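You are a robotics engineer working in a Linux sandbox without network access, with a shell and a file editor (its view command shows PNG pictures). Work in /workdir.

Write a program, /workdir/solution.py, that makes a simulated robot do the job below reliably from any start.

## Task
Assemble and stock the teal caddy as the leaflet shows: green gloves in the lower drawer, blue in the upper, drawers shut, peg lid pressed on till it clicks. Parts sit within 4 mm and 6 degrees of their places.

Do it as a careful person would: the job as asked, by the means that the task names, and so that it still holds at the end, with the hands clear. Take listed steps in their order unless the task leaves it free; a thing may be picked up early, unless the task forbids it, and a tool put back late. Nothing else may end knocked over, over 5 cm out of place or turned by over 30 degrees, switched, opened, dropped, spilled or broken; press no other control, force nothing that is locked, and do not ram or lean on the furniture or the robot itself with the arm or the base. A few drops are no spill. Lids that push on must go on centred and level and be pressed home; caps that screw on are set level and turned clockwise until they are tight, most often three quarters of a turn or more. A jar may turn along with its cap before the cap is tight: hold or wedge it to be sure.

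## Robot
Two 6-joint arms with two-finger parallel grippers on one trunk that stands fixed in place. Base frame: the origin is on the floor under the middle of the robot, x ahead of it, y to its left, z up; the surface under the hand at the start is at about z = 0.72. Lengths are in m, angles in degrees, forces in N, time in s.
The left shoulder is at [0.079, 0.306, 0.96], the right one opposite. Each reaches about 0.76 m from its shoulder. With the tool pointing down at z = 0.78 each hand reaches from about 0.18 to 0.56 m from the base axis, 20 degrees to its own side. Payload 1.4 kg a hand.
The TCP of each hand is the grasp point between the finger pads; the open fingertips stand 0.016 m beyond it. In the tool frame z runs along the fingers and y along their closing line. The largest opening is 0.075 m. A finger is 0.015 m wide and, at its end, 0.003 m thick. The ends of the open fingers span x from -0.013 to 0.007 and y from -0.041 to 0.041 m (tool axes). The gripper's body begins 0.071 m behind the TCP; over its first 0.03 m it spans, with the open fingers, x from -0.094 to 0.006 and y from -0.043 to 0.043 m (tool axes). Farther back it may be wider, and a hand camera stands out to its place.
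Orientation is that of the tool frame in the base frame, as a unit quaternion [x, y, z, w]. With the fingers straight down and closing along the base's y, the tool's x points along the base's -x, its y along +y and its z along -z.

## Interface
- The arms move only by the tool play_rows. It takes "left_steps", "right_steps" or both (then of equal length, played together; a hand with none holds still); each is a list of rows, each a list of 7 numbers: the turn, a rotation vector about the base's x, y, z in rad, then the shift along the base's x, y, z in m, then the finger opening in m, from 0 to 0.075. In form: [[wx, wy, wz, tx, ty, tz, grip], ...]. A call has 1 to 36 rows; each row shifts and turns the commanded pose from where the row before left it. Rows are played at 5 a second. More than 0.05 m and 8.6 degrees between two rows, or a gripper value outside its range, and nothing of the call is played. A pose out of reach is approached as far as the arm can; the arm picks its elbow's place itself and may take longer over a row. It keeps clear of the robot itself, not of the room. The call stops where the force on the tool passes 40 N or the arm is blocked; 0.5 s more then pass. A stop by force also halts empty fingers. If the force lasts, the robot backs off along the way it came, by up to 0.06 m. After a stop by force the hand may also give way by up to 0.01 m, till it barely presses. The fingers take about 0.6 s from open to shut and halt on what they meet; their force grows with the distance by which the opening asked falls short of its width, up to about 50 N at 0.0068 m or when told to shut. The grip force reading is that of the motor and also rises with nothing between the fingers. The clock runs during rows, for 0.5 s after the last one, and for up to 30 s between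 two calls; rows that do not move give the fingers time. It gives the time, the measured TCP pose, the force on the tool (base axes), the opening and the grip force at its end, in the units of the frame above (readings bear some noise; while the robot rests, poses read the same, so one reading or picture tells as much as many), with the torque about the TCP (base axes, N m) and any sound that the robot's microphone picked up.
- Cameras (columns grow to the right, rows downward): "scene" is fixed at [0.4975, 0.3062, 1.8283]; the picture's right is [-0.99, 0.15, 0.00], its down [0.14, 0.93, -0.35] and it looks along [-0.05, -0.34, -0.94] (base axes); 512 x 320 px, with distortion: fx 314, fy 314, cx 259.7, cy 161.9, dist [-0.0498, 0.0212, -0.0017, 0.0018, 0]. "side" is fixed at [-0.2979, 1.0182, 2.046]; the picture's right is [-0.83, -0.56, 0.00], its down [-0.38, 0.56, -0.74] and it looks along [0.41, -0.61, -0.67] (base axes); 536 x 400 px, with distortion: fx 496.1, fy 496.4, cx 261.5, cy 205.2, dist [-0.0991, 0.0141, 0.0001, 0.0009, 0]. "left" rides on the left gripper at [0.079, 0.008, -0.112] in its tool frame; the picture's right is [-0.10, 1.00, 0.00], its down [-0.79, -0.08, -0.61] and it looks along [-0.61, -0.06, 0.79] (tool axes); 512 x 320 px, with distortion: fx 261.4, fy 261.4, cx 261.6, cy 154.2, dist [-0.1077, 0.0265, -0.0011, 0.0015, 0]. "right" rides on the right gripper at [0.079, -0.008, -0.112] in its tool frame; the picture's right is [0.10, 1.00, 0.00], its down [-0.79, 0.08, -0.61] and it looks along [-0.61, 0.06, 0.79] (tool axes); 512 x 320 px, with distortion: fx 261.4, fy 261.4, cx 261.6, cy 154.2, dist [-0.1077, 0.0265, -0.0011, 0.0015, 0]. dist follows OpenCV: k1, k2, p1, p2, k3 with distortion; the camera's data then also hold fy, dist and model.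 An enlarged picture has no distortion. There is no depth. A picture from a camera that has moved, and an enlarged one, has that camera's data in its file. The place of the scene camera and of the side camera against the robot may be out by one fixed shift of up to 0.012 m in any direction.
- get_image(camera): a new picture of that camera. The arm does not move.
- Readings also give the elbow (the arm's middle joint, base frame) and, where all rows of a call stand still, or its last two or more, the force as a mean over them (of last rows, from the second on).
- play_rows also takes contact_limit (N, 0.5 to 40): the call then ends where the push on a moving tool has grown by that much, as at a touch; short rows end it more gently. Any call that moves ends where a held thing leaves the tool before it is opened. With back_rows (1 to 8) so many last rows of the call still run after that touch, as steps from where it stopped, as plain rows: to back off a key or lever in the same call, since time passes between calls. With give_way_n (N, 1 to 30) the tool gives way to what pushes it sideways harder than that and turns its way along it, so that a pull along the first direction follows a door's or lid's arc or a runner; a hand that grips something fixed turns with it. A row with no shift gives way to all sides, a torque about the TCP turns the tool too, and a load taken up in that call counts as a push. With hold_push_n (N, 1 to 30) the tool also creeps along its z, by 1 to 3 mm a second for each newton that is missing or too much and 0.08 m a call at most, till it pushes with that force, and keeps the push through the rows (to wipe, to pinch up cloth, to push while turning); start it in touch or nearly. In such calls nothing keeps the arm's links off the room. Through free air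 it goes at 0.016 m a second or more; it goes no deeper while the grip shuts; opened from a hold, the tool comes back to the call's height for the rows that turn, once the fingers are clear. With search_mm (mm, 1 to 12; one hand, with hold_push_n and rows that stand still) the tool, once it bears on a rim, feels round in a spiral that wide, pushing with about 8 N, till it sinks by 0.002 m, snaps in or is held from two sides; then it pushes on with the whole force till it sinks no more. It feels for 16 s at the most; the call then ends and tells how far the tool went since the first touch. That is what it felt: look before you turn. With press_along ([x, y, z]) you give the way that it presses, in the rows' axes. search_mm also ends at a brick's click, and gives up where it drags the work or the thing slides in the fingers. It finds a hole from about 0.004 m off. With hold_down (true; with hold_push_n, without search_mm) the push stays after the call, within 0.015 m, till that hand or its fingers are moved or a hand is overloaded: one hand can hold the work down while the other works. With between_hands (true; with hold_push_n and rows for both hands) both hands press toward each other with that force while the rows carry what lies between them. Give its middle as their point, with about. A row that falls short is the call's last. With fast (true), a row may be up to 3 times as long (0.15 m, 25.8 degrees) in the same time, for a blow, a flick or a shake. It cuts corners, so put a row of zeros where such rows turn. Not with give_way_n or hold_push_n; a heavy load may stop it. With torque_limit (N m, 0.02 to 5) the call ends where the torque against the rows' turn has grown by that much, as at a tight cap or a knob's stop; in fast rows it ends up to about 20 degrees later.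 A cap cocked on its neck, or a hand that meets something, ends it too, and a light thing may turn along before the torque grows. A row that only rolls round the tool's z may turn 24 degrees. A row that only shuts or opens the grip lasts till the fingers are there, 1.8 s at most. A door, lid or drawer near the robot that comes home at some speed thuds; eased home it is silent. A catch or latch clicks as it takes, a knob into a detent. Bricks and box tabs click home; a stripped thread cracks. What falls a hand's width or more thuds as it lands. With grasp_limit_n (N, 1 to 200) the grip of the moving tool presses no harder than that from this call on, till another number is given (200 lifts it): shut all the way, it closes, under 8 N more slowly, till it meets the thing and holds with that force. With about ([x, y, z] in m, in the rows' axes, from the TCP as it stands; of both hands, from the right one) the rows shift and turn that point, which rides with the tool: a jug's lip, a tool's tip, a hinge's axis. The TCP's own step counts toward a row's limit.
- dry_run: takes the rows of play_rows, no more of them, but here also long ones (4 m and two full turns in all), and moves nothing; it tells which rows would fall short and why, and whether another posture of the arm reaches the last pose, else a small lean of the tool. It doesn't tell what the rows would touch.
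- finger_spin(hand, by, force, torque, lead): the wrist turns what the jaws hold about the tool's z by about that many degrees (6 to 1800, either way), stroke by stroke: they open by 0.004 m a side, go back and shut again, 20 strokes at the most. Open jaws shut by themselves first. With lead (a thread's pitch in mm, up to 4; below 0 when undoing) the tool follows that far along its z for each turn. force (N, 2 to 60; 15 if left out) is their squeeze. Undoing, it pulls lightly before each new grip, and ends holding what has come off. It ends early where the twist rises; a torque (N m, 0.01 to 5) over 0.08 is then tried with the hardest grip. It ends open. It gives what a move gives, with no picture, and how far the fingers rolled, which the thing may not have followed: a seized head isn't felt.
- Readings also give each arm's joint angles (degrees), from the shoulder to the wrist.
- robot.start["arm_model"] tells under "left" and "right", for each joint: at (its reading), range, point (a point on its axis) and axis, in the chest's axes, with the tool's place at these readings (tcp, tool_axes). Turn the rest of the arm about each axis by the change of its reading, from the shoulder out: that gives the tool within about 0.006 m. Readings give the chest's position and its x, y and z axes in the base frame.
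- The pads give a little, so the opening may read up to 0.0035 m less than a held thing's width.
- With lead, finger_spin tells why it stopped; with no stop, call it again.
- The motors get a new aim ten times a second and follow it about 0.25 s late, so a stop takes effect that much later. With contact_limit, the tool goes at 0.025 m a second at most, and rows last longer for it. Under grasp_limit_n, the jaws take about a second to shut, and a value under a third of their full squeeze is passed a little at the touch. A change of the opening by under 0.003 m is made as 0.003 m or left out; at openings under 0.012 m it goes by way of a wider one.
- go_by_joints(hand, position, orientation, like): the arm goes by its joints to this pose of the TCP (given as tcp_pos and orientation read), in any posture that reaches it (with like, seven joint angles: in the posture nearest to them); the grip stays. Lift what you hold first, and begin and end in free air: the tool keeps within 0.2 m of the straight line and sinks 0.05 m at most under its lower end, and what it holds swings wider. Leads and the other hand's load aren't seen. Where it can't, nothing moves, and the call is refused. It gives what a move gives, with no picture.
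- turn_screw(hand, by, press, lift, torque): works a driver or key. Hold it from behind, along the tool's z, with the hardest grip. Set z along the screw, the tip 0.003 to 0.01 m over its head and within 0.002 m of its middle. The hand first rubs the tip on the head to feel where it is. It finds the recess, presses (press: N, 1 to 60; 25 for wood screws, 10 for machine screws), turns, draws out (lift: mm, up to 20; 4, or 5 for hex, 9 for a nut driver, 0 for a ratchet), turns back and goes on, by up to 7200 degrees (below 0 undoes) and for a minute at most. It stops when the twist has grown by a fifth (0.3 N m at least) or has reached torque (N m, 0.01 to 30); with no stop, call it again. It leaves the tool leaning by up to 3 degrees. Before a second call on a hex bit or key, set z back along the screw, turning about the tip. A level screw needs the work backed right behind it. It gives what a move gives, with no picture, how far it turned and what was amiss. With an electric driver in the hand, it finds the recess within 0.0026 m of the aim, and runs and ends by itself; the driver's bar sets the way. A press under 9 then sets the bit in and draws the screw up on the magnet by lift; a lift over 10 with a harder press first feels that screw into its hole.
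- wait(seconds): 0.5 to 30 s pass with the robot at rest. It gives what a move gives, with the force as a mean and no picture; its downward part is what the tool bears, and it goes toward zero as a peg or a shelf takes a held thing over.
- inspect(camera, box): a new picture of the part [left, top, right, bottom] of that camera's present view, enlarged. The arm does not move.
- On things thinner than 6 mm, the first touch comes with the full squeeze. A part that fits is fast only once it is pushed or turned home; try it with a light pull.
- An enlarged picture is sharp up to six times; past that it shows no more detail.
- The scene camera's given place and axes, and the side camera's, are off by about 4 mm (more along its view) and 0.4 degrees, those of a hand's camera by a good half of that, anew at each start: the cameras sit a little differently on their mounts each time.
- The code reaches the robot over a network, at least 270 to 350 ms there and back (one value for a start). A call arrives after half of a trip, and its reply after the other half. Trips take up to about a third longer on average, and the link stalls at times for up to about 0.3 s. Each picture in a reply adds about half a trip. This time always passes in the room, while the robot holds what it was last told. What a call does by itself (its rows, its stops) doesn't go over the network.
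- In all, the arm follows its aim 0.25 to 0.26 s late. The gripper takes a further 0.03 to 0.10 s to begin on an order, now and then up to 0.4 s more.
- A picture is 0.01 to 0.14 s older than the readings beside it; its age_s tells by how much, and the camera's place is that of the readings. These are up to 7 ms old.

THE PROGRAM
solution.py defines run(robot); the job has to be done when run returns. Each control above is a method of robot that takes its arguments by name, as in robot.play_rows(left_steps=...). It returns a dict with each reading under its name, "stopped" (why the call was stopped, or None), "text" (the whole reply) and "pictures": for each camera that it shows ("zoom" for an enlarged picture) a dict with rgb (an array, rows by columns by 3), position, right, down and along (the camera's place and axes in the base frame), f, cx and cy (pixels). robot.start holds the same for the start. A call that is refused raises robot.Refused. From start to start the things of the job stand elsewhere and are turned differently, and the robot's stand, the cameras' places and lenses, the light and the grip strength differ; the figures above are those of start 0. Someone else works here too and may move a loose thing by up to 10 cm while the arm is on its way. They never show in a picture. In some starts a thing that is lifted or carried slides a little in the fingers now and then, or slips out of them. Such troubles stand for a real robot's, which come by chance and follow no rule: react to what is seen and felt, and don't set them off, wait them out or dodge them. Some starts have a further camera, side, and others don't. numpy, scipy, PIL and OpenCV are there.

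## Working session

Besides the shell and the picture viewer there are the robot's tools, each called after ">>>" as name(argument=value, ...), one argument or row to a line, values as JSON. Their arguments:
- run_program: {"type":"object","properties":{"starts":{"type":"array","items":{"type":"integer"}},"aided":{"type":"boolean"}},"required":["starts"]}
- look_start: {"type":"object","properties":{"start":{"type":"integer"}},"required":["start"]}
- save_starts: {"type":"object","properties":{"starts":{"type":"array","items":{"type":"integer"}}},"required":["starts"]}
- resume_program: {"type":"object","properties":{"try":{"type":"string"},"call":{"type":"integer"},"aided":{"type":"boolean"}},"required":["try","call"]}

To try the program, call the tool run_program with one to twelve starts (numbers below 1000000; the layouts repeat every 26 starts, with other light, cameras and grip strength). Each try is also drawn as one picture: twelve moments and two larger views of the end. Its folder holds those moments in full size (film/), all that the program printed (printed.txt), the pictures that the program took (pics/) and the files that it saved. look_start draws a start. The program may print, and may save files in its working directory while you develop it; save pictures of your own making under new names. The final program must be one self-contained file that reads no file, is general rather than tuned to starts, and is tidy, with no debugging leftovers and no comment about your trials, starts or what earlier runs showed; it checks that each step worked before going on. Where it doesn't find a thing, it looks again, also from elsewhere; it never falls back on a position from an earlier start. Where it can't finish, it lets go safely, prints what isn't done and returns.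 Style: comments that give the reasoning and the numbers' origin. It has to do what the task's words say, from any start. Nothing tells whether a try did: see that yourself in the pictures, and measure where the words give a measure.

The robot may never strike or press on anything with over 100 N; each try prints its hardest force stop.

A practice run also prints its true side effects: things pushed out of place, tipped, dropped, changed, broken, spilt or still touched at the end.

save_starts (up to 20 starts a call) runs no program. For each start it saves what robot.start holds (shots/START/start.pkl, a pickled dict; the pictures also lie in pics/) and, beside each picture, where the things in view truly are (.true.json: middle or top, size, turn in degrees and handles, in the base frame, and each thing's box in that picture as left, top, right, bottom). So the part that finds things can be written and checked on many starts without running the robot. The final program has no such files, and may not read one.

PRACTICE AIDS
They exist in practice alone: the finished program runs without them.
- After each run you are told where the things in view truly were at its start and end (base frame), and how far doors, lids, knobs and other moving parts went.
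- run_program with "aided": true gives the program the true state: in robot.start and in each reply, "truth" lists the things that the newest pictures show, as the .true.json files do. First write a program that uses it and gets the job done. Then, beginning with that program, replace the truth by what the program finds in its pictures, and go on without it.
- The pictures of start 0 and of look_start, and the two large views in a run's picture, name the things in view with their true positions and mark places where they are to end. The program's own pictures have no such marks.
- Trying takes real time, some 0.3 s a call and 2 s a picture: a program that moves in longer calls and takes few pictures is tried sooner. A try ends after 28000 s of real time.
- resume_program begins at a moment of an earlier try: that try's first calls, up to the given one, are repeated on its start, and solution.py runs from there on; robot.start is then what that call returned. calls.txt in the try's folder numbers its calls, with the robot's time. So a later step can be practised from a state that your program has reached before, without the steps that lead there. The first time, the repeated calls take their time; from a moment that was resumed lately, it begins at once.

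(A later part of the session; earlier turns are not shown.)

```bash
cd /workdir && ls -la . src && cat src/kin.py
```

```text
.:
total 65548
drwxr-xr-x  9 agent agent     4096 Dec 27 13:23 .
drwxr-xr-x 22 root  root      4096 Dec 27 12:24 ..
-rw-r--r--  1 agent agent     1588 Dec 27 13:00 G.pkl
-rw-r--r--  1 agent agent     2104 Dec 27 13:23 dev.py
drwxr-xr-x  2 agent agent     4096 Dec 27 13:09 old
drwxr-xr-x  2 agent agent     4096 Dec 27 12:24 pics
drwxr-xr-x 20 agent agent     4096 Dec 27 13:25 runs
drwxr-xr-x 34 agent agent     4096 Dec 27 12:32 shots
-rw-r--r--  1 agent agent     7561 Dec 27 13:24 solution.py
drwxr-xr-x  2 agent agent     4096 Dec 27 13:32 src
drwxr-xr-x  3 agent agent     4096 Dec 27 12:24 start0
-rw-r--r--  1 agent agent      782 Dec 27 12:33 tile.py
drwxr-xr-x  2 agent agent     4096 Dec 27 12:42 v
-rw-r--r--  1 agent agent 67059166 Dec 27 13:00 views9.pkl

src:
total 92
drwxr-xr-x 2 agent agent 4096 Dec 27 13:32 .
drwxr-xr-x 9 agent agent 4096 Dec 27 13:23 ..
-rw-r--r-- 1 agent agent 7594 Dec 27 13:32 arm.py
-rw-r--r-- 1 agent agent 8177 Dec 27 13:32 belief.py
-rw-r--r-- 1 agent agent 1656 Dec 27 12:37 exp1.py
-rw-r--r-- 1 agent agent 1348 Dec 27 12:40 exp2.py
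-rw-r--r-- 1 agent agent 1217 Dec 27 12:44 exp3.py
-rw-r--r-- 1 agent agent 1597 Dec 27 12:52 exp4.py
-rw-r--r-- 1 agent agent 1878 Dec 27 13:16 exp5.py
-rw-r--r-- 1 agent agent 2223 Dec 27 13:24 exp6.py
-rw-r--r-- 1 agent agent 2032 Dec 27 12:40 expbase.py
-rw-r--r-- 1 agent agent 4042 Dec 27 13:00 geo_dev.py
-rw-r--r-- 1 agent agent 5338 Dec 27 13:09 kin.py
-rw-r--r-- 1 agent agent 6455 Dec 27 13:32 plan.py
-rw-r--r-- 1 agent agent 8099 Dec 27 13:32 shapes.py
-rw-r--r-- 1 agent agent 9804 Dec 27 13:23 vision.py
"""Assembles and stocks the teal caddy, in the order of its leaflet.

The arms are soft and their readings are degrees off, while the parts fit with half a millimetre to spare.
So everything rests on pictures: each thing has a solid model whose edges are fitted to them, and one
Gaussian belief holds the places of the things together with the errors of the arms and the cameras.
Shapes are given in mm and all else in m; the shapes were measured in enlarged pictures.
"""
import itertools
import math

import cv2
import numpy as np
from scipy.spatial.transform import Rotation


# ---------------------------------------------------------------- rigid motions and the arm's geometry

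def rot(v):
    return cv2.Rodrigues(np.asarray(v, float).reshape(3, 1))[0]


def rotvec(R):
    return Rotation.from_matrix(R).as_rotvec()


def pose(R=None, p=(0, 0, 0)):
    T = np.eye(4)
    if R is not None:
        T[:3, :3] = R
    T[:3, 3] = p
    return T


def shift(x, y, z):
    """A pure shift, given in mm."""
    return pose(None, (x / 1000, y / 1000, z / 1000))


def turn(x=0.0, y=0.0, z=0.0):
    """A pure turn, given as a rotation vector in degrees."""
    return pose(rot(np.radians([x, y, z])))


def inv(T):
    return pose(T[:3, :3].T, -T[:3, :3].T @ T[:3, 3])


def apply(T, X):
    return np.asarray(X, float) @ T[:3, :3].T + T[:3, 3]


def nudged(T, twist):
    return T @ pose(rot(twist[3:]), twist[:3])


def twist_between(A, B):
    """The shift and turn, in A's axes, that take A to B."""
    D = inv(A) @ B
    return np.r_[D[:3, 3], rotvec(D[:3, :3])]


def apart(A, B):
    """How far two poses are from each other, in mm and degrees."""
    twist = twist_between(A, B)
    return 1000 * np.linalg.norm(twist[:3]), math.degrees(np.linalg.norm(twist[3:]))


def adjoint(T):
    """Takes a twist in T's own axes to one about the base's origin."""
    A = np.zeros((6, 6))
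    A[:3, :3] = A[3:, 3:] = T[:3, :3]
    A[:3, 3:] = np.cross(T[:3, 3], T[:3, :3].T).T
    return A


def heading(T):
    return math.degrees(math.atan2(T[1, 0], T[0, 0]))


def aim(azimuth, tilt, roll=0.0):
    """The tool leaning by tilt from straight down, its fingers pointing toward azimuth and its camera behind."""
    return turn(z=azimuth) @ turn(y=180 - tilt) @ turn(z=roll)


def angle_about(axis, a, b):
    """The signed angles from a to b, seen along the axis."""
    dot = lambda u, v: (u * v).sum(-1)
    return np.arctan2(dot(axis, np.cross(a, b)), dot(a, b) - dot(a, axis) * dot(b, axis))


def spun(axis, angle, v):
    """The vectors v turned about the axis by these angles."""
    c, s = np.cos(angle)[:, None], np.sin(angle)[:, None]
    return v * c + np.cross(axis, v) * s + axis * (axis * v).sum(-1, keepdims=True) * (1 - c)


class Chain:
    """An arm as its model tells it: a swivel, three joints in one plane and a wrist whose two axes meet."""

    USED = [0, 1, 3, 4, 5, 6]

    def __init__(self, model, chest):
        take = lambda key: np.array(model[key], float)[self.USED]
        self.at, self.range = np.radians(take('at')), np.radians(take('range'))
        self.point = apply(chest, take('point'))
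        axis = take('axis') @ chest[:3, :3].T
        self.axis = axis / np.linalg.norm(axis, axis=1)[:, None]
        self.tool = chest @ pose(Rotation.from_matrix(np.array(model['tool_axes']).T).as_matrix(), model['tcp'])

    def forward(self, q):
        return self.links(q)[0]

    def links(self, q):
        """The tool's pose, and a point on each joint's axis with its direction."""
        T = np.eye(4)
        points, axes = np.empty((6, 3)), np.empty((6, 3))
        for i in range(6):
            points[i], axes[i] = apply(T, self.point[i]), T[:3, :3] @ self.axis[i]
            R = rot(self.axis[i] * (q[i] - self.at[i]))
            T = T @ pose(R, self.point[i] - R @ self.point[i])
        return T @ self.tool, points, axes

    def inverse(self, goals):
        """Joint angles for tool poses, elbow up, and the elbow's bend from straight (below 0: out of reach)."""
        P, A, n = self.point, self.axis, self.axis[1]
        G = np.reshape(goals, (-1, 4, 4)) @ inv(self.tool)
        R = G[:, :3, :3]
        rest = P[5] + A[5] * (A[5] @ (P[4] - P[5]))
        wrist = R @ rest + G[:, :3, 3] - P[0]
        swivel = angle_about(A[0], np.cross(n, [0, 0, 1.0]), wrist)
        wrist, along, across = (spun(A[0], -swivel, v) for v in (wrist, R @ A[5], R @ A[4]))
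        hinge = np.cross(n, along) * np.sign(A[4] @ np.cross(n, A[5]))
        hinge /= np.maximum(np.linalg.norm(hinge, axis=1), 1e-9)[:, None]
        pitch = angle_about(n, A[4], hinge)
        span = P[0] + wrist - spun(n, pitch, rest - P[3]) - P[1]
        upper, fore = P[2] - P[1], P[3] - P[2]
        cosine = ((span ** 2).sum(1) - upper @ upper - fore @ fore) / (2 * math.sqrt((upper @ upper) * (fore @ fore)))
        bend = np.arccos(np.clip(cosine, -1, 1))
        elbow = bend - angle_about(n, upper, fore)
        shoulder = angle_about(n, upper + spun(n, elbow, fore), span)
        q = self.at + np.c_[swivel, shoulder, elbow, pitch - shoulder - elbow,
                            angle_about(hinge, spun(n, pitch, A[5]), along), angle_about(along, hinge, across)]
        middle = self.range.mean(1)
        return (q - middle + math.pi) % (2 * math.pi) - math.pi + middle, bend - np.maximum(cosine - 1, 0)
```

```bash
cd /workdir && cat src/shapes.py src/vision.py
```

```text
# ---------------------------------------------------------------- shapes

# The parts tray's floor: the table top at 0.72 and 4 mm of tray.
TRAY_Z = 0.724
# Colours as they show from above in neutral light, in which the tray is GREY.
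GREY, TABLE, WHITE, TEAL = (112, 114, 118), (62, 62, 66), (205, 205, 205), (42, 135, 135)
BLACK, DARK = (48, 48, 48), (70, 72, 75)


class Solid:
    """A convex piece of a thing: its bounding planes and its edges, in the thing's frame."""

    def __init__(self, corners, faces, colour, sharp):
        self.corners = V = np.asarray(corners, float)
        self.faces, self.colour, self.sharp = faces, np.asarray(colour, float), sharp
        self.middle = V.mean(0)
        self.radius = np.linalg.norm(V - self.middle, axis=1).max()
        normals, sides = [], {}
        for k, face in enumerate(faces):
            P = V[face] - V[face].mean(0)
            n = np.cross(P, np.roll(P, -1, 0)).sum(0)
            normals.append(n / np.linalg.norm(n) * np.sign(n @ (V[face[0]] - self.middle)))
            for a, b in zip(face, face[1:] + face[:1]):
                sides.setdefault((min(a, b), max(a, b)), []).append(k)
        self.normals = np.array(normals)
        self.offsets = np.array([n @ V[face].mean(0) for n, face in zip(self.normals, faces)])
        self.edges = np.array(list(sides))
        self.edge_faces = np.array(list(sides.values()))
        a, b = self.normals[self.edge_faces.T]
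        # Facets of a round wall meet at under 30 degrees: those edges show only as outline.
        self.crease = (a * b).sum(1) < 0.86


def loft(foot, top, colour, sharp=True):
    """The solid between two rings of corners. One that isn't sharp hides things but has no edges to fit."""
    n = len(foot)
    faces = [list(range(n)), list(range(n, 2 * n))] + [[i, (i + 1) % n, n + (i + 1) % n, n + i] for i in range(n)]
    return Solid(np.vstack([foot, top]) / 1000.0, faces, colour, sharp)


def box(x, y, z, colour, sharp=True):
    ring = [(x[0], y[0]), (x[1], y[0]), (x[1], y[1]), (x[0], y[1])]
    return loft([p + (z[0],) for p in ring], [p + (z[1],) for p in ring], colour, sharp)


def lathe(*steps):
    """A round thing from (height, radius, colour of the stretch above)."""
    a = np.arange(24) * math.pi / 12
    # 1.005: a 24-sided ring is on average that much narrower than the circle through its corners.
    ring = lambda z, r: np.c_[1.005 * r * np.cos(a), 1.005 * r * np.sin(a), np.full(24, z)]
    return [loft(ring(*low[:2]), ring(*high[:2]), low[2]) for low, high in zip(steps, steps[1:]) if high[0] > low[0]]


def rim(x, y, z, thick, colour):
    inner = (y[0] + thick, y[1] - thick)
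    return [box(x, (y[0], inner[0]), z, colour), box(x, (inner[1], y[1]), z, colour),
            box((x[0], x[0] + thick), inner, z, colour), box((x[1] - thick, x[1]), inner, z, colour)]


def caddy_shape():
    """The caddy about the middle of its foot: its front is toward -x, the drawer tower toward +y."""
    side = [(-75, 3), (75, 3), (75, 61.6), (10.5, 61.6), (-75, 39.3)]
    solids = [loft([(x, -130, z) for x, z in side], [(x, -127, z) for x, z in side], TEAL)]
    blocks = [((-75, 75), (-130, 130), (0, 3)),
              ((-75, 75), (127, 130), (3, 104.5)), ((-75, 75), (25, 28), (3, 104.5)), ((72, 75), (28, 127), (3, 104.5)),
              ((72, 75), (-127, 25), (3, 61.6)), ((-75, -72), (-127, 25), (3, 39.3)),
              ((-75, 72), (28, 35.4), (49.5, 52.7)), ((-75, 72), (119.6, 127), (49.5, 52.7))]
    for a, b in (-5.3, -2.5), (2.5, 5.3):
        blocks += [((a, b), (-127, -123.4), (3, 48.6)), ((a, b), (21.4, 25), (3, 48.6))]
        for y in -25, -77:
            blocks += [((-29.8, -8.3), (y + a, y + b), (3, 11.5)), ((-72, -68.4), (y + a, y + b), (3, 31))]
        blocks += [((8.3, 29.8), (a - 51, b - 51), (3, 11.5)), ((68.4, 72), (a - 51, b - 51), (3, 37))]
    return solids + [box(*block, TEAL) for block in blocks]


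def divider_shape(length, height):
    return [box((-length / 2, length / 2), (-2, 2), (0, height), WHITE)]


def holder_shape(length):
    return [box((-length / 2, length / 2), y, (0, 13.4), DARK) for y in ((-6.4, -2.5), (2.5, 6.4))]


def drawer_shape():
    """A drawer about the middle of its box's foot, the handle toward -x."""
    x, y = (-73.3, 73.3), (-47.5, 47.5)
    return [box(x, y, (0, 3), WHITE), box((-93.3, x[0]), (-4.7, 4.7), (12, 34), WHITE)] + rim(x, y, (3, 42.6), 2.8, WHITE)


def lid_shape():
    x, y = (-75, 75), (-52.5, 52.5)
    return ([box((-71.5, 71.5), (-49, 49), (0, 5), WHITE), box(x, y, (5, 7.6), WHITE)] + rim(x, y, (7.6, 17.2), 2.8, WHITE)
            + lathe((7.6, 11, WHITE), (41, 11, WHITE), (45, 8, WHITE)))


def glove_shape(glove, band):
    return [box(x, (-27.5, 27.5), (0, 20), colour) for x, colour in (((-55, -23), glove), ((-23, 23), band), ((23, 55), glove))]


def tray_shape():
    x, y = (-190, 190), (-390, 390)
    return [box(x, y, (-4, 0), GREY)] + rim(x, y, (0, 14), 3, GREY)


def tape_shape():
    """A ring of 24 wedges round a white core."""
    def wedges(inner, outer, colour):
        for a in np.arange(24) * math.pi / 12:
            ring = [(r * math.cos(b), r * math.sin(b)) for r, b in
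                    ((inner, a), (outer, a), (outer, a + math.pi / 12), (inner, a + math.pi / 12))]
            yield loft([p + (0,) for p in ring], [p + (25,) for p in ring], colour)
    return [*wedges(14.5, 24.5, (205, 160, 110)), *wedges(12.7, 14.5, WHITE)]


PINK, BROWN, YELLOW, PURPLE, CREAM = (200, 115, 155), (115, 60, 25), (215, 190, 35), (95, 50, 160), (190, 185, 165)
SHAPES = dict(
    # What stands behind the tray, the leaflet among it, begins 25 mm from its rim and is kept clear of as a wall.
    beyond=[box((215, 300), (-600, 600), (0, 400), TABLE)],
    tray=tray_shape(), caddy=caddy_shape(), drawer=drawer_shape(), lid=lid_shape(), tape=tape_shape(),
    long=divider_shape(151, 58), short=divider_shape(69, 46),
    green=glove_shape((155, 205, 165), (35, 125, 55)), blue=glove_shape((135, 170, 215), (20, 55, 160)),
    red=[box((-18, 18), (-28, 28), (0, 80), (190, 32, 30))],
    pink=lathe((0, 19, PINK), (80, 19, PINK), (92, 11, WHITE), (112, 11, WHITE)),
    brown=lathe((0, 14.5, CREAM), (45, 14.5, BROWN), (54, 14.5, BROWN), (63, 9, BLACK), (78, 9, BLACK)),
    yellow=lathe((0, 18.7, YELLOW), (66, 18.7, YELLOW), (66, 19.5, YELLOW), (80, 19.5, YELLOW)),
    purple=lathe((0, 17.5, PURPLE), (66, 17.5, WHITE), (74.9, 17.5, PURPLE), (75, 16, PURPLE)))


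def hand_shape(opening):
    """The fingers at this opening (m) and the gripper's body, in the tool's frame."""
    # Each ring: z, its span in x, and how far its inner and outer face lie outside the opening.
    rings = [(13.5, -5.6, 4.9, 0.1, 3.3), (-1, -18.7, 4.3, 0, 5.2), (-26, -40.9, 5.7, 1.5, 12.2),
             (-54, -85, 5.3, 5, 24.6), (-64.5, -85, 5.3, 5, 24.6)]
    solids = [box((-92, 6), (-48, 48), (-88, -67), BLACK, False)]
    for side in -1, 1:
        y = lambda outside: side * (500 * opening + outside)
        corners = [[(a, y(i), z), (b, y(i), z), (b, y(o), z), (a, y(o), z)] for z, a, b, i, o in rings]
        solids += [loft(low, high, BLACK) for low, high in zip(corners, corners[1:])]
    return solids


def wrist_shape(camera_y):
    """What lies behind the gripper's body: the motors, and the camera on its stalk."""
    return [box((-80, -8), (-36, 36), (-250, -88), BLACK), box((-8, 70), (-10, 10), (-140, -110), BLACK),
            box((64, 99), (camera_y - 14, camera_y + 14), (-135, -99), BLACK)]


def skin(solids, step):
    """Points about this far apart all over the solids."""
    points = []
    for s in solids:
        for face in s.faces:
            a = s.corners[face[0]]
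            for b, c in zip(s.corners[face[1:]], s.corners[face[2:]]):
                n = int(max(np.linalg.norm(b - a), np.linalg.norm(c - a), np.linalg.norm(c - b)) / step) + 1
                i, j = np.tril_indices(n + 1)
                points.append(a + np.outer(i, b - a) / n + np.outer(j, c - b) / n)
    points = np.vstack(points)
    return points[np.unique(np.round(points / (0.6 * step)), axis=0, return_index=True)[1]]


# ---------------------------------------------------------------- pictures and the edges in them

def camera_pose(data):
    R = Rotation.from_matrix(np.array([data['right'], data['down'], data['along']], float).T).as_matrix()
    return pose(R, data['position'])


def tones(rgb):
    """Log brightness and two log colour ratios: light and colour cast only shift these."""
    L = np.log(np.maximum(rgb, 0) + 12.0)
    return np.stack([L.mean(-1), L[..., 0] - L[..., 1], L[..., 2] - L[..., 1]], -1)


def is_clear(step):
    """Whether a step in tone is large enough for its sign to hold in any light."""
    return np.abs(step).max(-1, initial=0) > 0.25


def likeness(change, step):
    """How well a measured change of tone fits an expected step, from 0 to 1."""
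    hue = (step[..., 1:] ** 2).sum(-1)
    by_hue = (change[..., 1:] * step[..., 1:]).sum(-1) / np.maximum(0.35 * hue, 1e-6)
    by_light = np.where(is_clear(step), change[..., 0] * np.sign(step[..., 0]) / 0.12,
                        np.minimum(np.abs(change[..., 0]) / 0.2, 0.5))
    colourless = np.clip(1.5 - np.hypot(change[..., 1], change[..., 2]) / 0.3, 0.1, 1)
    return np.clip(np.where(hue > 0.09, by_hue, colourless * np.minimum(by_light, 1)), 0, 1)


class Picture:
    """One picture with its lens; the camera's place is a node of the belief, so that it can be fitted."""

    def __init__(self, data, node):
        self.node = node
        self.rgb = cv2.GaussianBlur(np.asarray(data['rgb'], np.float32), (0, 0), 0.8)
        self.size = np.array(self.rgb.shape[1::-1])
        self.f = np.array([data['f'], data.get('fy', data['f'])])
        self.centre = np.array([data['cx'], data['cy']])
        self.dist = np.array(data.get('dist', np.zeros(5)), float)
        self.changes, self.maps = {}, {}

    def lens(self, X):
        """Pixels of points in the camera's frame."""
        x, y = (X[..., :2] / np.maximum(X[..., 2:], 1e-3)).T
        k1, k2, p1, p2, k3 = self.dist
        r2 = np.minimum(x * x + y * y, 2.5)
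        s = 1 + r2 * (k1 + r2 * (k2 + r2 * k3))
        bent = [x * s + 2 * p1 * x * y + p2 * (r2 + 2 * x * x), y * s + p1 * (r2 + 2 * y * y) + 2 * p2 * x * y]
        return np.array(bent).T * self.f + self.centre

    def project(self, X):
        return self.lens(apply(inv(self.node.world()), X))

    def inside(self, uv, margin):
        return ((uv > margin) & (uv < self.size - 1 - margin)).all(-1)

    def at(self, uv):
        return cv2.remap(self.rgb, np.asarray(uv, np.float32), None, cv2.INTER_LINEAR, borderMode=cv2.BORDER_REPLICATE)

    def edge_map(self, step, normal, slack):
        """For each pixel, how well an edge with about this step and direction fits within slack pixels of it."""
        way = int(round(math.atan2(normal[1], normal[0]) * 8 / math.pi)) % 16
        kind = np.r_[0, np.round(step[1:] * 3) / 3] if np.hypot(*step[1:]) > 0.3 else np.r_[np.sign(step[0]), 0, 0]
        if way >= 8:
            way, kind = way - 8, -kind
        if way not in self.changes:
            grid = np.dstack(np.meshgrid(*map(np.arange, self.size)))
            across = 1.5 * np.array([math.cos(way * math.pi / 8), math.sin(way * math.pi / 8)])
            self.changes[way] = tones(self.at(grid + across)) - tones(self.at(grid - across))
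        key = (way, slack, *kind)
        if key not in self.maps:
            fits = (255 * likeness(0.6 * self.changes[way], kind.astype(np.float32))).astype(np.uint8)
            wide = cv2.dilate(fits, cv2.getStructuringElement(cv2.MORPH_ELLIPSE, (2 * slack + 1,) * 2))
            self.maps[key] = cv2.blur(wide, (3, 3))
        return self.maps[key]


def cast(eye, rays, things):
    """What unit rays from the eye meet first: its distance, colour and normal, and the thing's index."""
    with np.errstate(divide='ignore', invalid='ignore'):
        depth = np.where(rays[:, 2] < 0, (TRAY_Z - 0.006 - eye[2]) / rays[:, 2], np.inf)
        colour = np.tile(np.array(TABLE, float), (len(rays), 1))
        normal = np.tile([0.0, 0.0, 1.0], (len(rays), 1))
        which = np.full(len(rays), -1)
        for k, thing in enumerate(things):
            T = thing.world()
            origin, D = apply(inv(T), eye), rays @ T[:3, :3]
            middles = np.array([s.middle for s in thing.solids]) - origin
            miss = (middles ** 2).sum(1)[:, None] - np.maximum(middles @ D.T, 0) ** 2
            for s, passing in zip(thing.solids, miss):
                near = np.flatnonzero(passing < s.radius ** 2)
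                if not len(near):
                    continue
                slope = s.normals @ D[near].T
                t = (s.offsets - s.normals @ origin)[:, None] / slope
                enter = np.where(slope < 0, t, -np.inf)
                t0, t1 = enter.max(0), np.where(slope >= 0, t, np.inf).min(0)
                hit = (t0 < t1) & (t0 > 0) & (t0 < depth[near])
                i = near[hit]
                depth[i], colour[i], which[i] = t0[hit], s.colour, k
                normal[i] = s.normals[enter[:, hit].argmax(0)] @ T[:3, :3].T
    return depth, colour, normal, which


class Outline:
    """Points on those edges of a thing that a picture should show, with the step in tone across each."""

    def __init__(self, picture, thing, scene, spacing=6.0):
        self.picture, self.thing = picture, thing
        camera, T = picture.node.world(), thing.world()
        eye = camera[:3, 3]
        ends = []
        for s in thing.solids:
            facing = (s.normals @ apply(inv(T), eye) > s.offsets)[s.edge_faces]
            ends.append(s.corners[s.edges[((facing[:, 0] != facing[:, 1]) | (facing.all(1) & s.crease)) & s.sharp]])
        ends = np.concatenate(ends)
        span = np.linalg.norm(picture.project(apply(T, ends[:, 0])) - picture.project(apply(T, ends[:, 1])), axis=1)
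        # Edges shorter than the spacing get a point by turns.
        count = np.clip(np.floor(span / spacing + np.arange(len(span)) * 0.618 % 1), 0, 300).astype(int)
        edge = np.repeat(np.arange(len(ends)), count)
        share = (np.arange(len(edge)) - np.repeat(np.cumsum(count) - count, count) + 0.5) / count[edge]
        along = ends[edge, 1] - ends[edge, 0]
        P = ends[edge, 0] + share[:, None] * along
        X = apply(T, P)
        uv = picture.project(X)
        keep = picture.inside(uv, 4) & ((X - eye) @ camera[:3, 2] > 0.02)
        P, X, uv, along, edge = P[keep], X[keep], uv[keep], along[keep] @ T[:3, :3].T, edge[keep]
        unit = lambda v: v / np.maximum(np.linalg.norm(v, axis=1), 1e-12)[:, None]
        tangent = unit(picture.project(X + 1e-4 * unit(along)) - uv)
        rays, distance = unit(X - eye), np.linalg.norm(X - eye, axis=1)
        side = unit(np.cross(rays, along)) * 1.2 / picture.f[0]
        met = cast(eye, np.vstack([rays, rays - side, rays + side]), [thing] + [t for t in scene if t is not thing])
        depth, colour, normal, which = (a.reshape((3, len(P)) + a.shape[1:]) for a in met)
        # Light comes from above: an upright face shows about 0.65 as bright as a level one.
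        tone = tones(colour[1:] * (0.65 + 0.35 * normal[1:, :, 2:]))
        step = tone[1] - tone[0]
        folded = (normal[1] * normal[2]).sum(1) < 0.9
        jumps = np.abs(np.minimum(depth[1], 9) - np.minimum(depth[2], 9)) > 0.008
        unhidden = (depth[0] > distance - 0.0005) & (np.minimum(depth[1], depth[2]) > distance - 0.03)
        keep = unhidden & (folded | jumps | (np.abs(step).max(1, initial=0) > 0.1)) & (which[1:] == 0).any(0)
        self.points, self.uv, self.step, self.tangent = P[keep], uv[keep], step[keep], tangent[keep]
        self.normal = self.tangent @ np.array([[0.0, 1.0], [-1.0, 0.0]])
        self.clear = is_clear(self.step)
        # All points of an edge share its error in the model, so together they count as one measurement of it.
        self.shared = np.bincount(edge[keep])[edge[keep]] * (thing.blur * picture.f[0] / distance[keep]) ** 2

    def measure(self, reach):
        """Looks this many pixels to both sides of each point for steps like the expected one."""
        offsets = np.arange(-reach - 2, reach + 3.0)
        line = self.uv[:, None] + offsets[:, None] * self.normal[:, None]
        profile = sum(self.picture.at(line + k * self.tangent[:, None]) for k in (-2, -1, 0, 1, 2)) / 5
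        slope = np.linalg.norm(profile[:, 2:] - profile[:, :-2], axis=2)
        before, here, after = slope[:, :-2], slope[:, 1:-1], slope[:, 2:]
        peak = (here >= before) & (here > after) & self.picture.inside(line[:, 2:-2], 1)
        tone = tones(profile)
        self.found = offsets[2:-2] + peak * 0.5 * (before - after) / np.minimum(before - 2 * here + after, -1e-6)
        self.quality = peak * likeness(tone[:, 4:] - tone[:, :-4], self.step[:, None]) * here / (here + 6.0)

    def match(self, spread):
        """Each point's distance (px) to its likeliest step, and the weight that this deserves."""
        moved = ((self.picture.project(apply(self.thing.world(), self.points)) - self.uv) * self.normal).sum(1)
        gap = self.found - moved[:, None]
        weight = self.quality / (1 + (gap / spread) ** 2) ** 2
        best = np.arange(len(gap)), weight.argmax(1)
        return gap[best], weight[best]

    def slopes(self):
        """How far each point moves across its edge (px) with a twist of the thing about the base's origin."""
        camera = self.picture.node.world()
        X = apply(self.thing.world(), self.points)
        C = apply(inv(camera), X)
        n = self.normal * self.picture.f
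        g = (np.c_[n, -(n * C[:, :2]).sum(1) / C[:, 2]] / C[:, 2:]) @ camera[:3, :3].T
        return np.c_[g, np.cross(X, g)]

    def hits(self):
        """For each clear edge point, how surely it lies on a fitting step."""
        return np.minimum(self.match(2.0)[1][self.clear] / 0.4, 1)
```

```bash
cd /workdir && cat src/belief.py src/arm.py
```

```text
# ---------------------------------------------------------------- what is believed about places

def spreads(mm, degrees):
    """Standard deviations of a twist, from those along and about the three axes."""
    return np.r_[np.broadcast_to(mm, 3) / 1000.0, np.radians(np.broadcast_to(degrees, 3))]


class Node:
    """A frame that hangs on a parent frame, or on the base. Its error is a twist in its own axes."""

    def __init__(self, local, parent=None, solids=(), blur=0.0005):
        self.local, self.parent, self.solids, self.blur = local, parent, list(solids), blur
        self.slot = None

    def world(self):
        return self.local if self.parent is None else self.parent.world() @ self.local

    def state(self):
        return self.local

    def restore(self, state):
        self.local = state

    def nudge(self, change):
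        self.local = nudged(self.local, change)

    def slopes(self):
        return adjoint(self.world())


class Belief:
    """The nodes with the joint covariance of their errors: an iterated Kalman filter whose measurements are edges."""

    def __init__(self):
        self.nodes, self.P = [], np.zeros((0, 0))

    def add(self, node, spread):
        node.slot = slice(len(self.P), len(self.P) + len(spread))
        self.nodes.append(node)
        self.P = np.pad(self.P, (0, len(spread)))
        self.loosen(node, spread)
        return node

    def loosen(self, node, spread):
        self.P[node.slot, node.slot] += np.diag(np.square(spread))

    def put(self, node, local, parent, spread):
        """Sets a node's place anew, whatever was believed of it before."""
        node.local, node.parent = local, parent
        self.P[node.slot], self.P[:, node.slot] = 0, 0
        self.loosen(node, spread)

    def slopes(self, node):
        """The twist of the node about the base's origin for each error in the belief."""
        A = np.zeros((6, len(self.P)))
        while node is not None:
            A[:, node.slot] = node.slopes()
            node = node.parent
        return A

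    def rehang(self, node, parent):
        """Gives a node another parent and leaves it where it is."""
        T = node.world()
        F = np.eye(len(self.P))
        F[node.slot] = adjoint(inv(T)) @ (self.slopes(node) - self.slopes(parent))
        node.local, node.parent = (T if parent is None else inv(parent.world()) @ T), parent
        self.P = F @ self.P @ F.T

    def nudge(self, change):
        for node in self.nodes:
            node.nudge(change[node.slot])

    def insist(self, node, local, spread):
        """Takes in the knowledge that the node hangs at local, within these spreads in its own axes."""
        gain = self.P[:, node.slot] @ np.linalg.inv(self.P[node.slot, node.slot] + np.diag(np.square(spread)))
        self.nudge(gain @ twist_between(node.local, local))
        self.P = self.P - gain @ self.P[node.slot]
        self.P = (self.P + self.P.T) / 2

    def save(self):
        return [node.state() for node in self.nodes], self.P.copy()

    def restore(self, saved):
        for node, state in zip(self.nodes, saved[0]):
            node.restore(state)
        self.P = saved[1].copy()

    def outlines(self, picture, things, scene):
        return [o for o in (Outline(picture, t, scene) for t in things) if len(o.points) >= 4]

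    def relative(self, outline):
        return self.slopes(outline.thing) - self.slopes(outline.picture.node)

    def doubts(self, outlines):
        """The belief's three main errors for these outlines, one spread each, and how many pixels each moves them."""
        root = np.linalg.cholesky(self.P)
        J = np.vstack([o.slopes() @ self.relative(o) for o in outlines]) @ root
        squares, ways = np.linalg.eigh(J.T @ J)
        # An edge shows only the part of a shift that runs across it: half of it, in the mean of squares.
        return ways.T[:-4:-1] @ root.T, np.sqrt(2 * np.abs(squares[:-4:-1]) / len(J))

    def fit(self, picture, things, scene, reaches, start=None):
        """Moves the nodes till the things' edges lie on those in the picture; tells each thing's hits."""
        prior = np.linalg.inv(self.P)
        total = np.zeros(len(prior)) if start is None else start.copy()
        self.nudge(total)
        for reach in reaches:
            outlines = self.outlines(picture, things, scene)
            links = [self.relative(o) for o in outlines]
            for o in outlines:
                o.measure(reach)
            for spread in reach * np.array([0.8, 0.55, 0.4, 0.35]):
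                H, b = prior.copy(), -prior @ total
                for o, A in zip(outlines, links):
                    gap, weight = o.match(spread)
                    J = o.slopes()
                    weighed = J.T * weight / (max(1.2, spread) ** 2 + o.shared)
                    H += A.T @ (weighed @ J) @ A
                    b += A.T @ (weighed @ gap)
                change = np.linalg.solve(H, b)
                self.nudge(change)
                total += change
        self.P = np.linalg.inv(H)
        self.P = (self.P + self.P.T) / 2
        return {o.thing: o.hits() for o in outlines}

    def register(self, picture, things, scene):
        """Fits things as widely as the doubt about them calls for. A poor fit leaves the belief as it was."""
        outlines = self.outlines(picture, things, scene)
        if not outlines:
            return {}
        things = [o.thing for o in outlines]
        ways, sizes = self.doubts(outlines)
        reaches = [r for r in (18, 10, 5) if r < 4 * np.linalg.norm(sizes)] + [3]
        # Beyond about 8 px a fit may settle on the wrong edges, so it is also begun from either side.
        starts = sorted(itertools.product(*[(0, 1.3, -1.3) if size > 6 else (0,) for size in sizes]), key=np.linalg.norm)
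        saved, best = self.save(), (-1.0,)
        for start in starts[:19]:
            self.restore(saved)
            hits = self.fit(picture, things, scene, reaches, np.array(start) @ ways)
            best = max(best, (support(*hits.values()), hits, self.save()), key=lambda result: result[0])
            if best[0] > 0.72:
                break
        self.restore(best[2] if best[0] > SEEN else saved)
        return best[1]


# Right fits find 0.6 to 0.9 of their edge points, wrong ones mostly under 0.4.
SEEN = 0.45


def support(*hits):
    """The share of expected edge points that were found; a handful of points proves little."""
    return float(sum(np.sum(h) for h in hits) / (sum(len(h) for h in hits) + 4))


def candidates(picture, thing, scene, places, stances):
    """Tries a thing at all these places (4 mm apart) in all these stances; gives the likeliest poses, best first."""
    camera = inv(picture.node.world())
    places = places[picture.inside(picture.project(places), 0)]
    if not len(places):
        return []
    middle = places[np.linalg.norm(places - places.mean(0), axis=1).argmin()]
    slack = int(np.clip(round(0.002 * picture.f[0] / apply(camera, middle)[2]), 1, 6))
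    found = []
    for stance in stances:
        model = Node(pose(None, middle) @ stance, None, thing.solids)
        o = Outline(picture, model, scene, 4.0)
        probes = np.random.default_rng(0).permutation(np.flatnonzero(o.clear))[:60]
        if len(probes) < 8:
            continue
        left, score = places, np.zeros(len(places))
        for k, i in enumerate(probes):
            uv = np.clip(picture.lens(apply(camera, left + apply(stance, o.points[i]))) + 0.5, 0, picture.size - 1)
            score += picture.edge_map(o.step[i], o.normal[i], slack)[uv[:, 1].astype(int), uv[:, 0].astype(int)]
            if k in (7, 19):
                best = np.argsort(-score)[:max(len(score) // 6, 50)]
                left, score = left[best], score[best]
        found += [(score[i] / 255 / len(probes), pose(None, left[i]) @ stance) for i in np.argsort(-score)[:12]]
    chosen = []
    for score, T in sorted(found, key=lambda pair: -pair[0]):
        if score > 0.3 and all(apart(T, other)[0] > 10 or apart(T, other)[1] > 25 for other in chosen):
            chosen.append(T)
            if len(chosen) == 6:
                break
    return chosen


# ---------------------------------------------------------------- an arm

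class Joints(Node):
    """The arm from its foot to its tool. Its errors: each joint's zero, and how far each yields under its load."""

    def __init__(self, chain, foot):
        super().__init__(np.eye(4), foot)
        self.chain, self.home, self.error = chain, foot.local.copy(), np.zeros(12)
        self.read(chain.at)

    def load(self, q):
        """Gravity's torque on the joints (N m) for rough link masses; only its pattern over postures matters."""
        T, P, A = self.chain.links(q)
        places = np.array([P[1], (P[1] + P[2]) / 2, (P[2] + P[3]) / 2, P[3], P[5], apply(T, [-0.04, 0, -0.11])])
        weights = np.outer([0, 1.3, 1.0, 0.45, 0.35, 0.7], [0, 0, -9.81])
        return np.array([np.cross(places[i:] - P[i], weights[i:]).sum(0) @ A[i] for i in range(6)])

    def read(self, q):
        self.q, self.torque = q, self.load(q)
        self.restore(self.error)

    def state(self):
        return self.error

    def restore(self, state):
        self.error = state
        T, self.points, self.axes = self.chain.links(self.q + self.offsets(self.torque))
        self.local = inv(self.home) @ T

    def offsets(self, torque):
        return self.error[:6] + self.error[6:] * torque

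    def nudge(self, change):
        self.restore(self.error + change)

    def slopes(self):
        J = adjoint(self.parent.world() @ inv(self.home)) @ np.c_[np.cross(self.points, self.axes), self.axes].T
        return np.c_[J, J * self.torque]


def between(A, B, share):
    return pose(rot(share * rotvec(B[:3, :3] @ A[:3, :3].T)) @ A[:3, :3], A[:3, 3] + share * (B[:3, 3] - A[:3, 3]))


def line(A, B, pace):
    """Poses from A (left out) to B, at most pace mm apart; a degree counts as 4 mm, about the hand's length."""
    mm, degrees = apart(A, B)
    n = max(1, math.ceil(max(mm, 4 * degrees) / pace))
    return [between(A, B, (k + 1) / n) for k in range(n)]


class Arm:
    """Moves one hand to true poses, through what is believed about its errors."""

    # Half the dead zone that friction gives each joint, from the lag between command and reading.
    PLAY = np.radians([0.12, 0.22, 0.22, 0.2, 0.2, 0.12])
    # What the joints' errors leave unexplained; it changes with the posture.
    DRIFT = spreads(1.0, 0.2)
    OPEN = 0.075

    def __init__(self, robot, belief, hand):
        self.robot, self.belief, self.hand = robot, belief, hand
        start = robot.start
        self.chain = Chain(start['arm_model'][hand], pose(np.array(start['chest axes']).T, start['chest position']))
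        self.mount = inv(self.chain.tool) @ camera_pose(start['pictures'][hand])
        self.foot = belief.add(Node(pose(None, self.chain.point[0])), spreads(5, 0.4))
        self.joints = belief.add(Joints(self.chain, self.foot), np.radians([2.5] * 6 + [0.01, 0.1, 0.3, 0.5, 0.5, 0.01]))
        self.tool = belief.add(Node(np.eye(4), self.joints, hand_shape(self.OPEN), 0.0007), self.DRIFT)
        self.camera = belief.add(Node(self.mount, self.tool), spreads(2.5, 0.25))
        self.back = wrist_shape(1000 * self.mount[1, 3])
        self.command, self.aim = self.chain.tool, self.chain.at
        self.way, self.bias = np.zeros(6), np.zeros(6)
        self.opening = self.grip = start[hand + '_opening']
        self.held = self.reply = None
        self.skins = {}

    def skin(self, opening):
        """Points all over the hand at this opening."""
        key = round(opening, 3)
        if key not in self.skins:
            self.skins[key] = np.vstack([skin(hand_shape(key)[1:] + self.back[1:], 0.005),
                                         skin(hand_shape(key)[:1] + self.back[:1], 0.012)])
        return self.skins[key]

    def note(self, T):
        """Takes in a reading of the tool's pose."""
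        q = self.chain.inverse(T)[0][0]
        moved = np.linalg.norm(q - self.joints.q)
        self.joints.read(q)
        if moved > 0.003:
            kept, slot = math.exp(-moved / 0.6), self.tool.slot
            self.tool.local = between(np.eye(4), self.tool.local, kept)
            self.belief.P[slot] *= kept
            self.belief.P[:, slot] *= kept
            self.belief.loosen(self.tool, np.hypot(self.DRIFT * math.sqrt(1 - kept ** 2), spreads(0.25, 0.04)))

    def picture(self):
        data = self.robot.get_image(camera=self.hand)['pictures'][self.hand]
        self.note(camera_pose(data) @ inv(self.mount))
        return Picture(data, self.camera)

    def solve(self, poses, exact=True):
        """The joint readings at which the tool truly has these poses, and the elbow's bend there."""
        q, bend = self.chain.inverse(self.joints.home @ inv(self.foot.local) @ np.array(poses) @ inv(self.tool.local))
        torques = np.array([self.joints.load(each) for each in q]) if exact else self.joints.torque
        return q - self.joints.offsets(torques), bend

    def ease(self, poses):
        """0 where a pose is barely reached, 1 where elbow and joint ranges leave plenty of room."""
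        q, bend = self.solve(poses, False)
        margin = np.minimum(q - self.chain.range[:, 0], self.chain.range[:, 1] - q).min(1)
        return np.minimum(np.minimum((np.degrees(bend) - 14) / 28, (np.degrees(margin) - 2) / 12), 1)

    def follow(self, angles, free=True, **options):
        """Plays rows that lead the joints through these readings. Only in free air is the lag learnt."""
        rows = []
        for q in angles:
            self.way = np.clip(self.way + 2 * (q - self.aim) / self.PLAY, -1, 1)
            self.aim = q
            goal = self.chain.forward(q + self.bias + self.PLAY * self.way)
            for T in line(self.command, goal, 34):
                rows.append([*rotvec(T[:3, :3] @ self.command[:3, :3].T), *(T[:3, 3] - self.command[:3, 3]), self.grip])
                self.command = T
        for first in range(0, len(rows), 36):
            if self.play(rows[first:first + 36], **options):
                return self.reply['stopped']
        if free:
            self.bias += 0.8 * (self.aim - self.joints.q)
            self.aim = self.joints.q
        return None

    def play(self, rows, **options):
        self.reply = self.robot.play_rows(**{self.hand + '_steps': np.array(rows, float).tolist()}, **options)
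        reading = pose(Rotation.from_quat(self.reply[self.hand + '_orientation']).as_matrix(), self.reply[self.hand + '_tcp_pos'])
        self.note(reading)
        self.opening = self.reply[self.hand + '_opening']
        self.tool.solids = hand_shape(self.opening)
        tell(self)  #dev
        if self.reply['stopped'] or 'hold_push_n' in options:
            self.command, self.aim = self.chain.forward(self.joints.q + self.bias), self.joints.q
            self.way = np.zeros(6)
        return self.reply['stopped']

    def move(self, *goals, pace=10, **options):
        """Straight from goal to goal, pace mm a row."""
        poses = [self.tool.world()]
        for goal in goals:
            poses += line(poses[-1], goal, pace)
        return self.follow(self.solve(poses[1:])[0], **options)

    def settle(self, goal, within, pace=3):
        """Moves till the tool is within so many mm of the goal, as far as friction lets it."""
        for _ in range(4):
            mm, degrees = apart(self.tool.world(), goal)
            if max(mm, 2 * degrees) < within:
                break
            self.move(goal, pace=pace)

    def set_grip(self, opening, **options):
        self.grip = float(np.clip(opening, 0, self.OPEN))
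        self.play([[0] * 6 + [self.grip]] * 2, **options)
```

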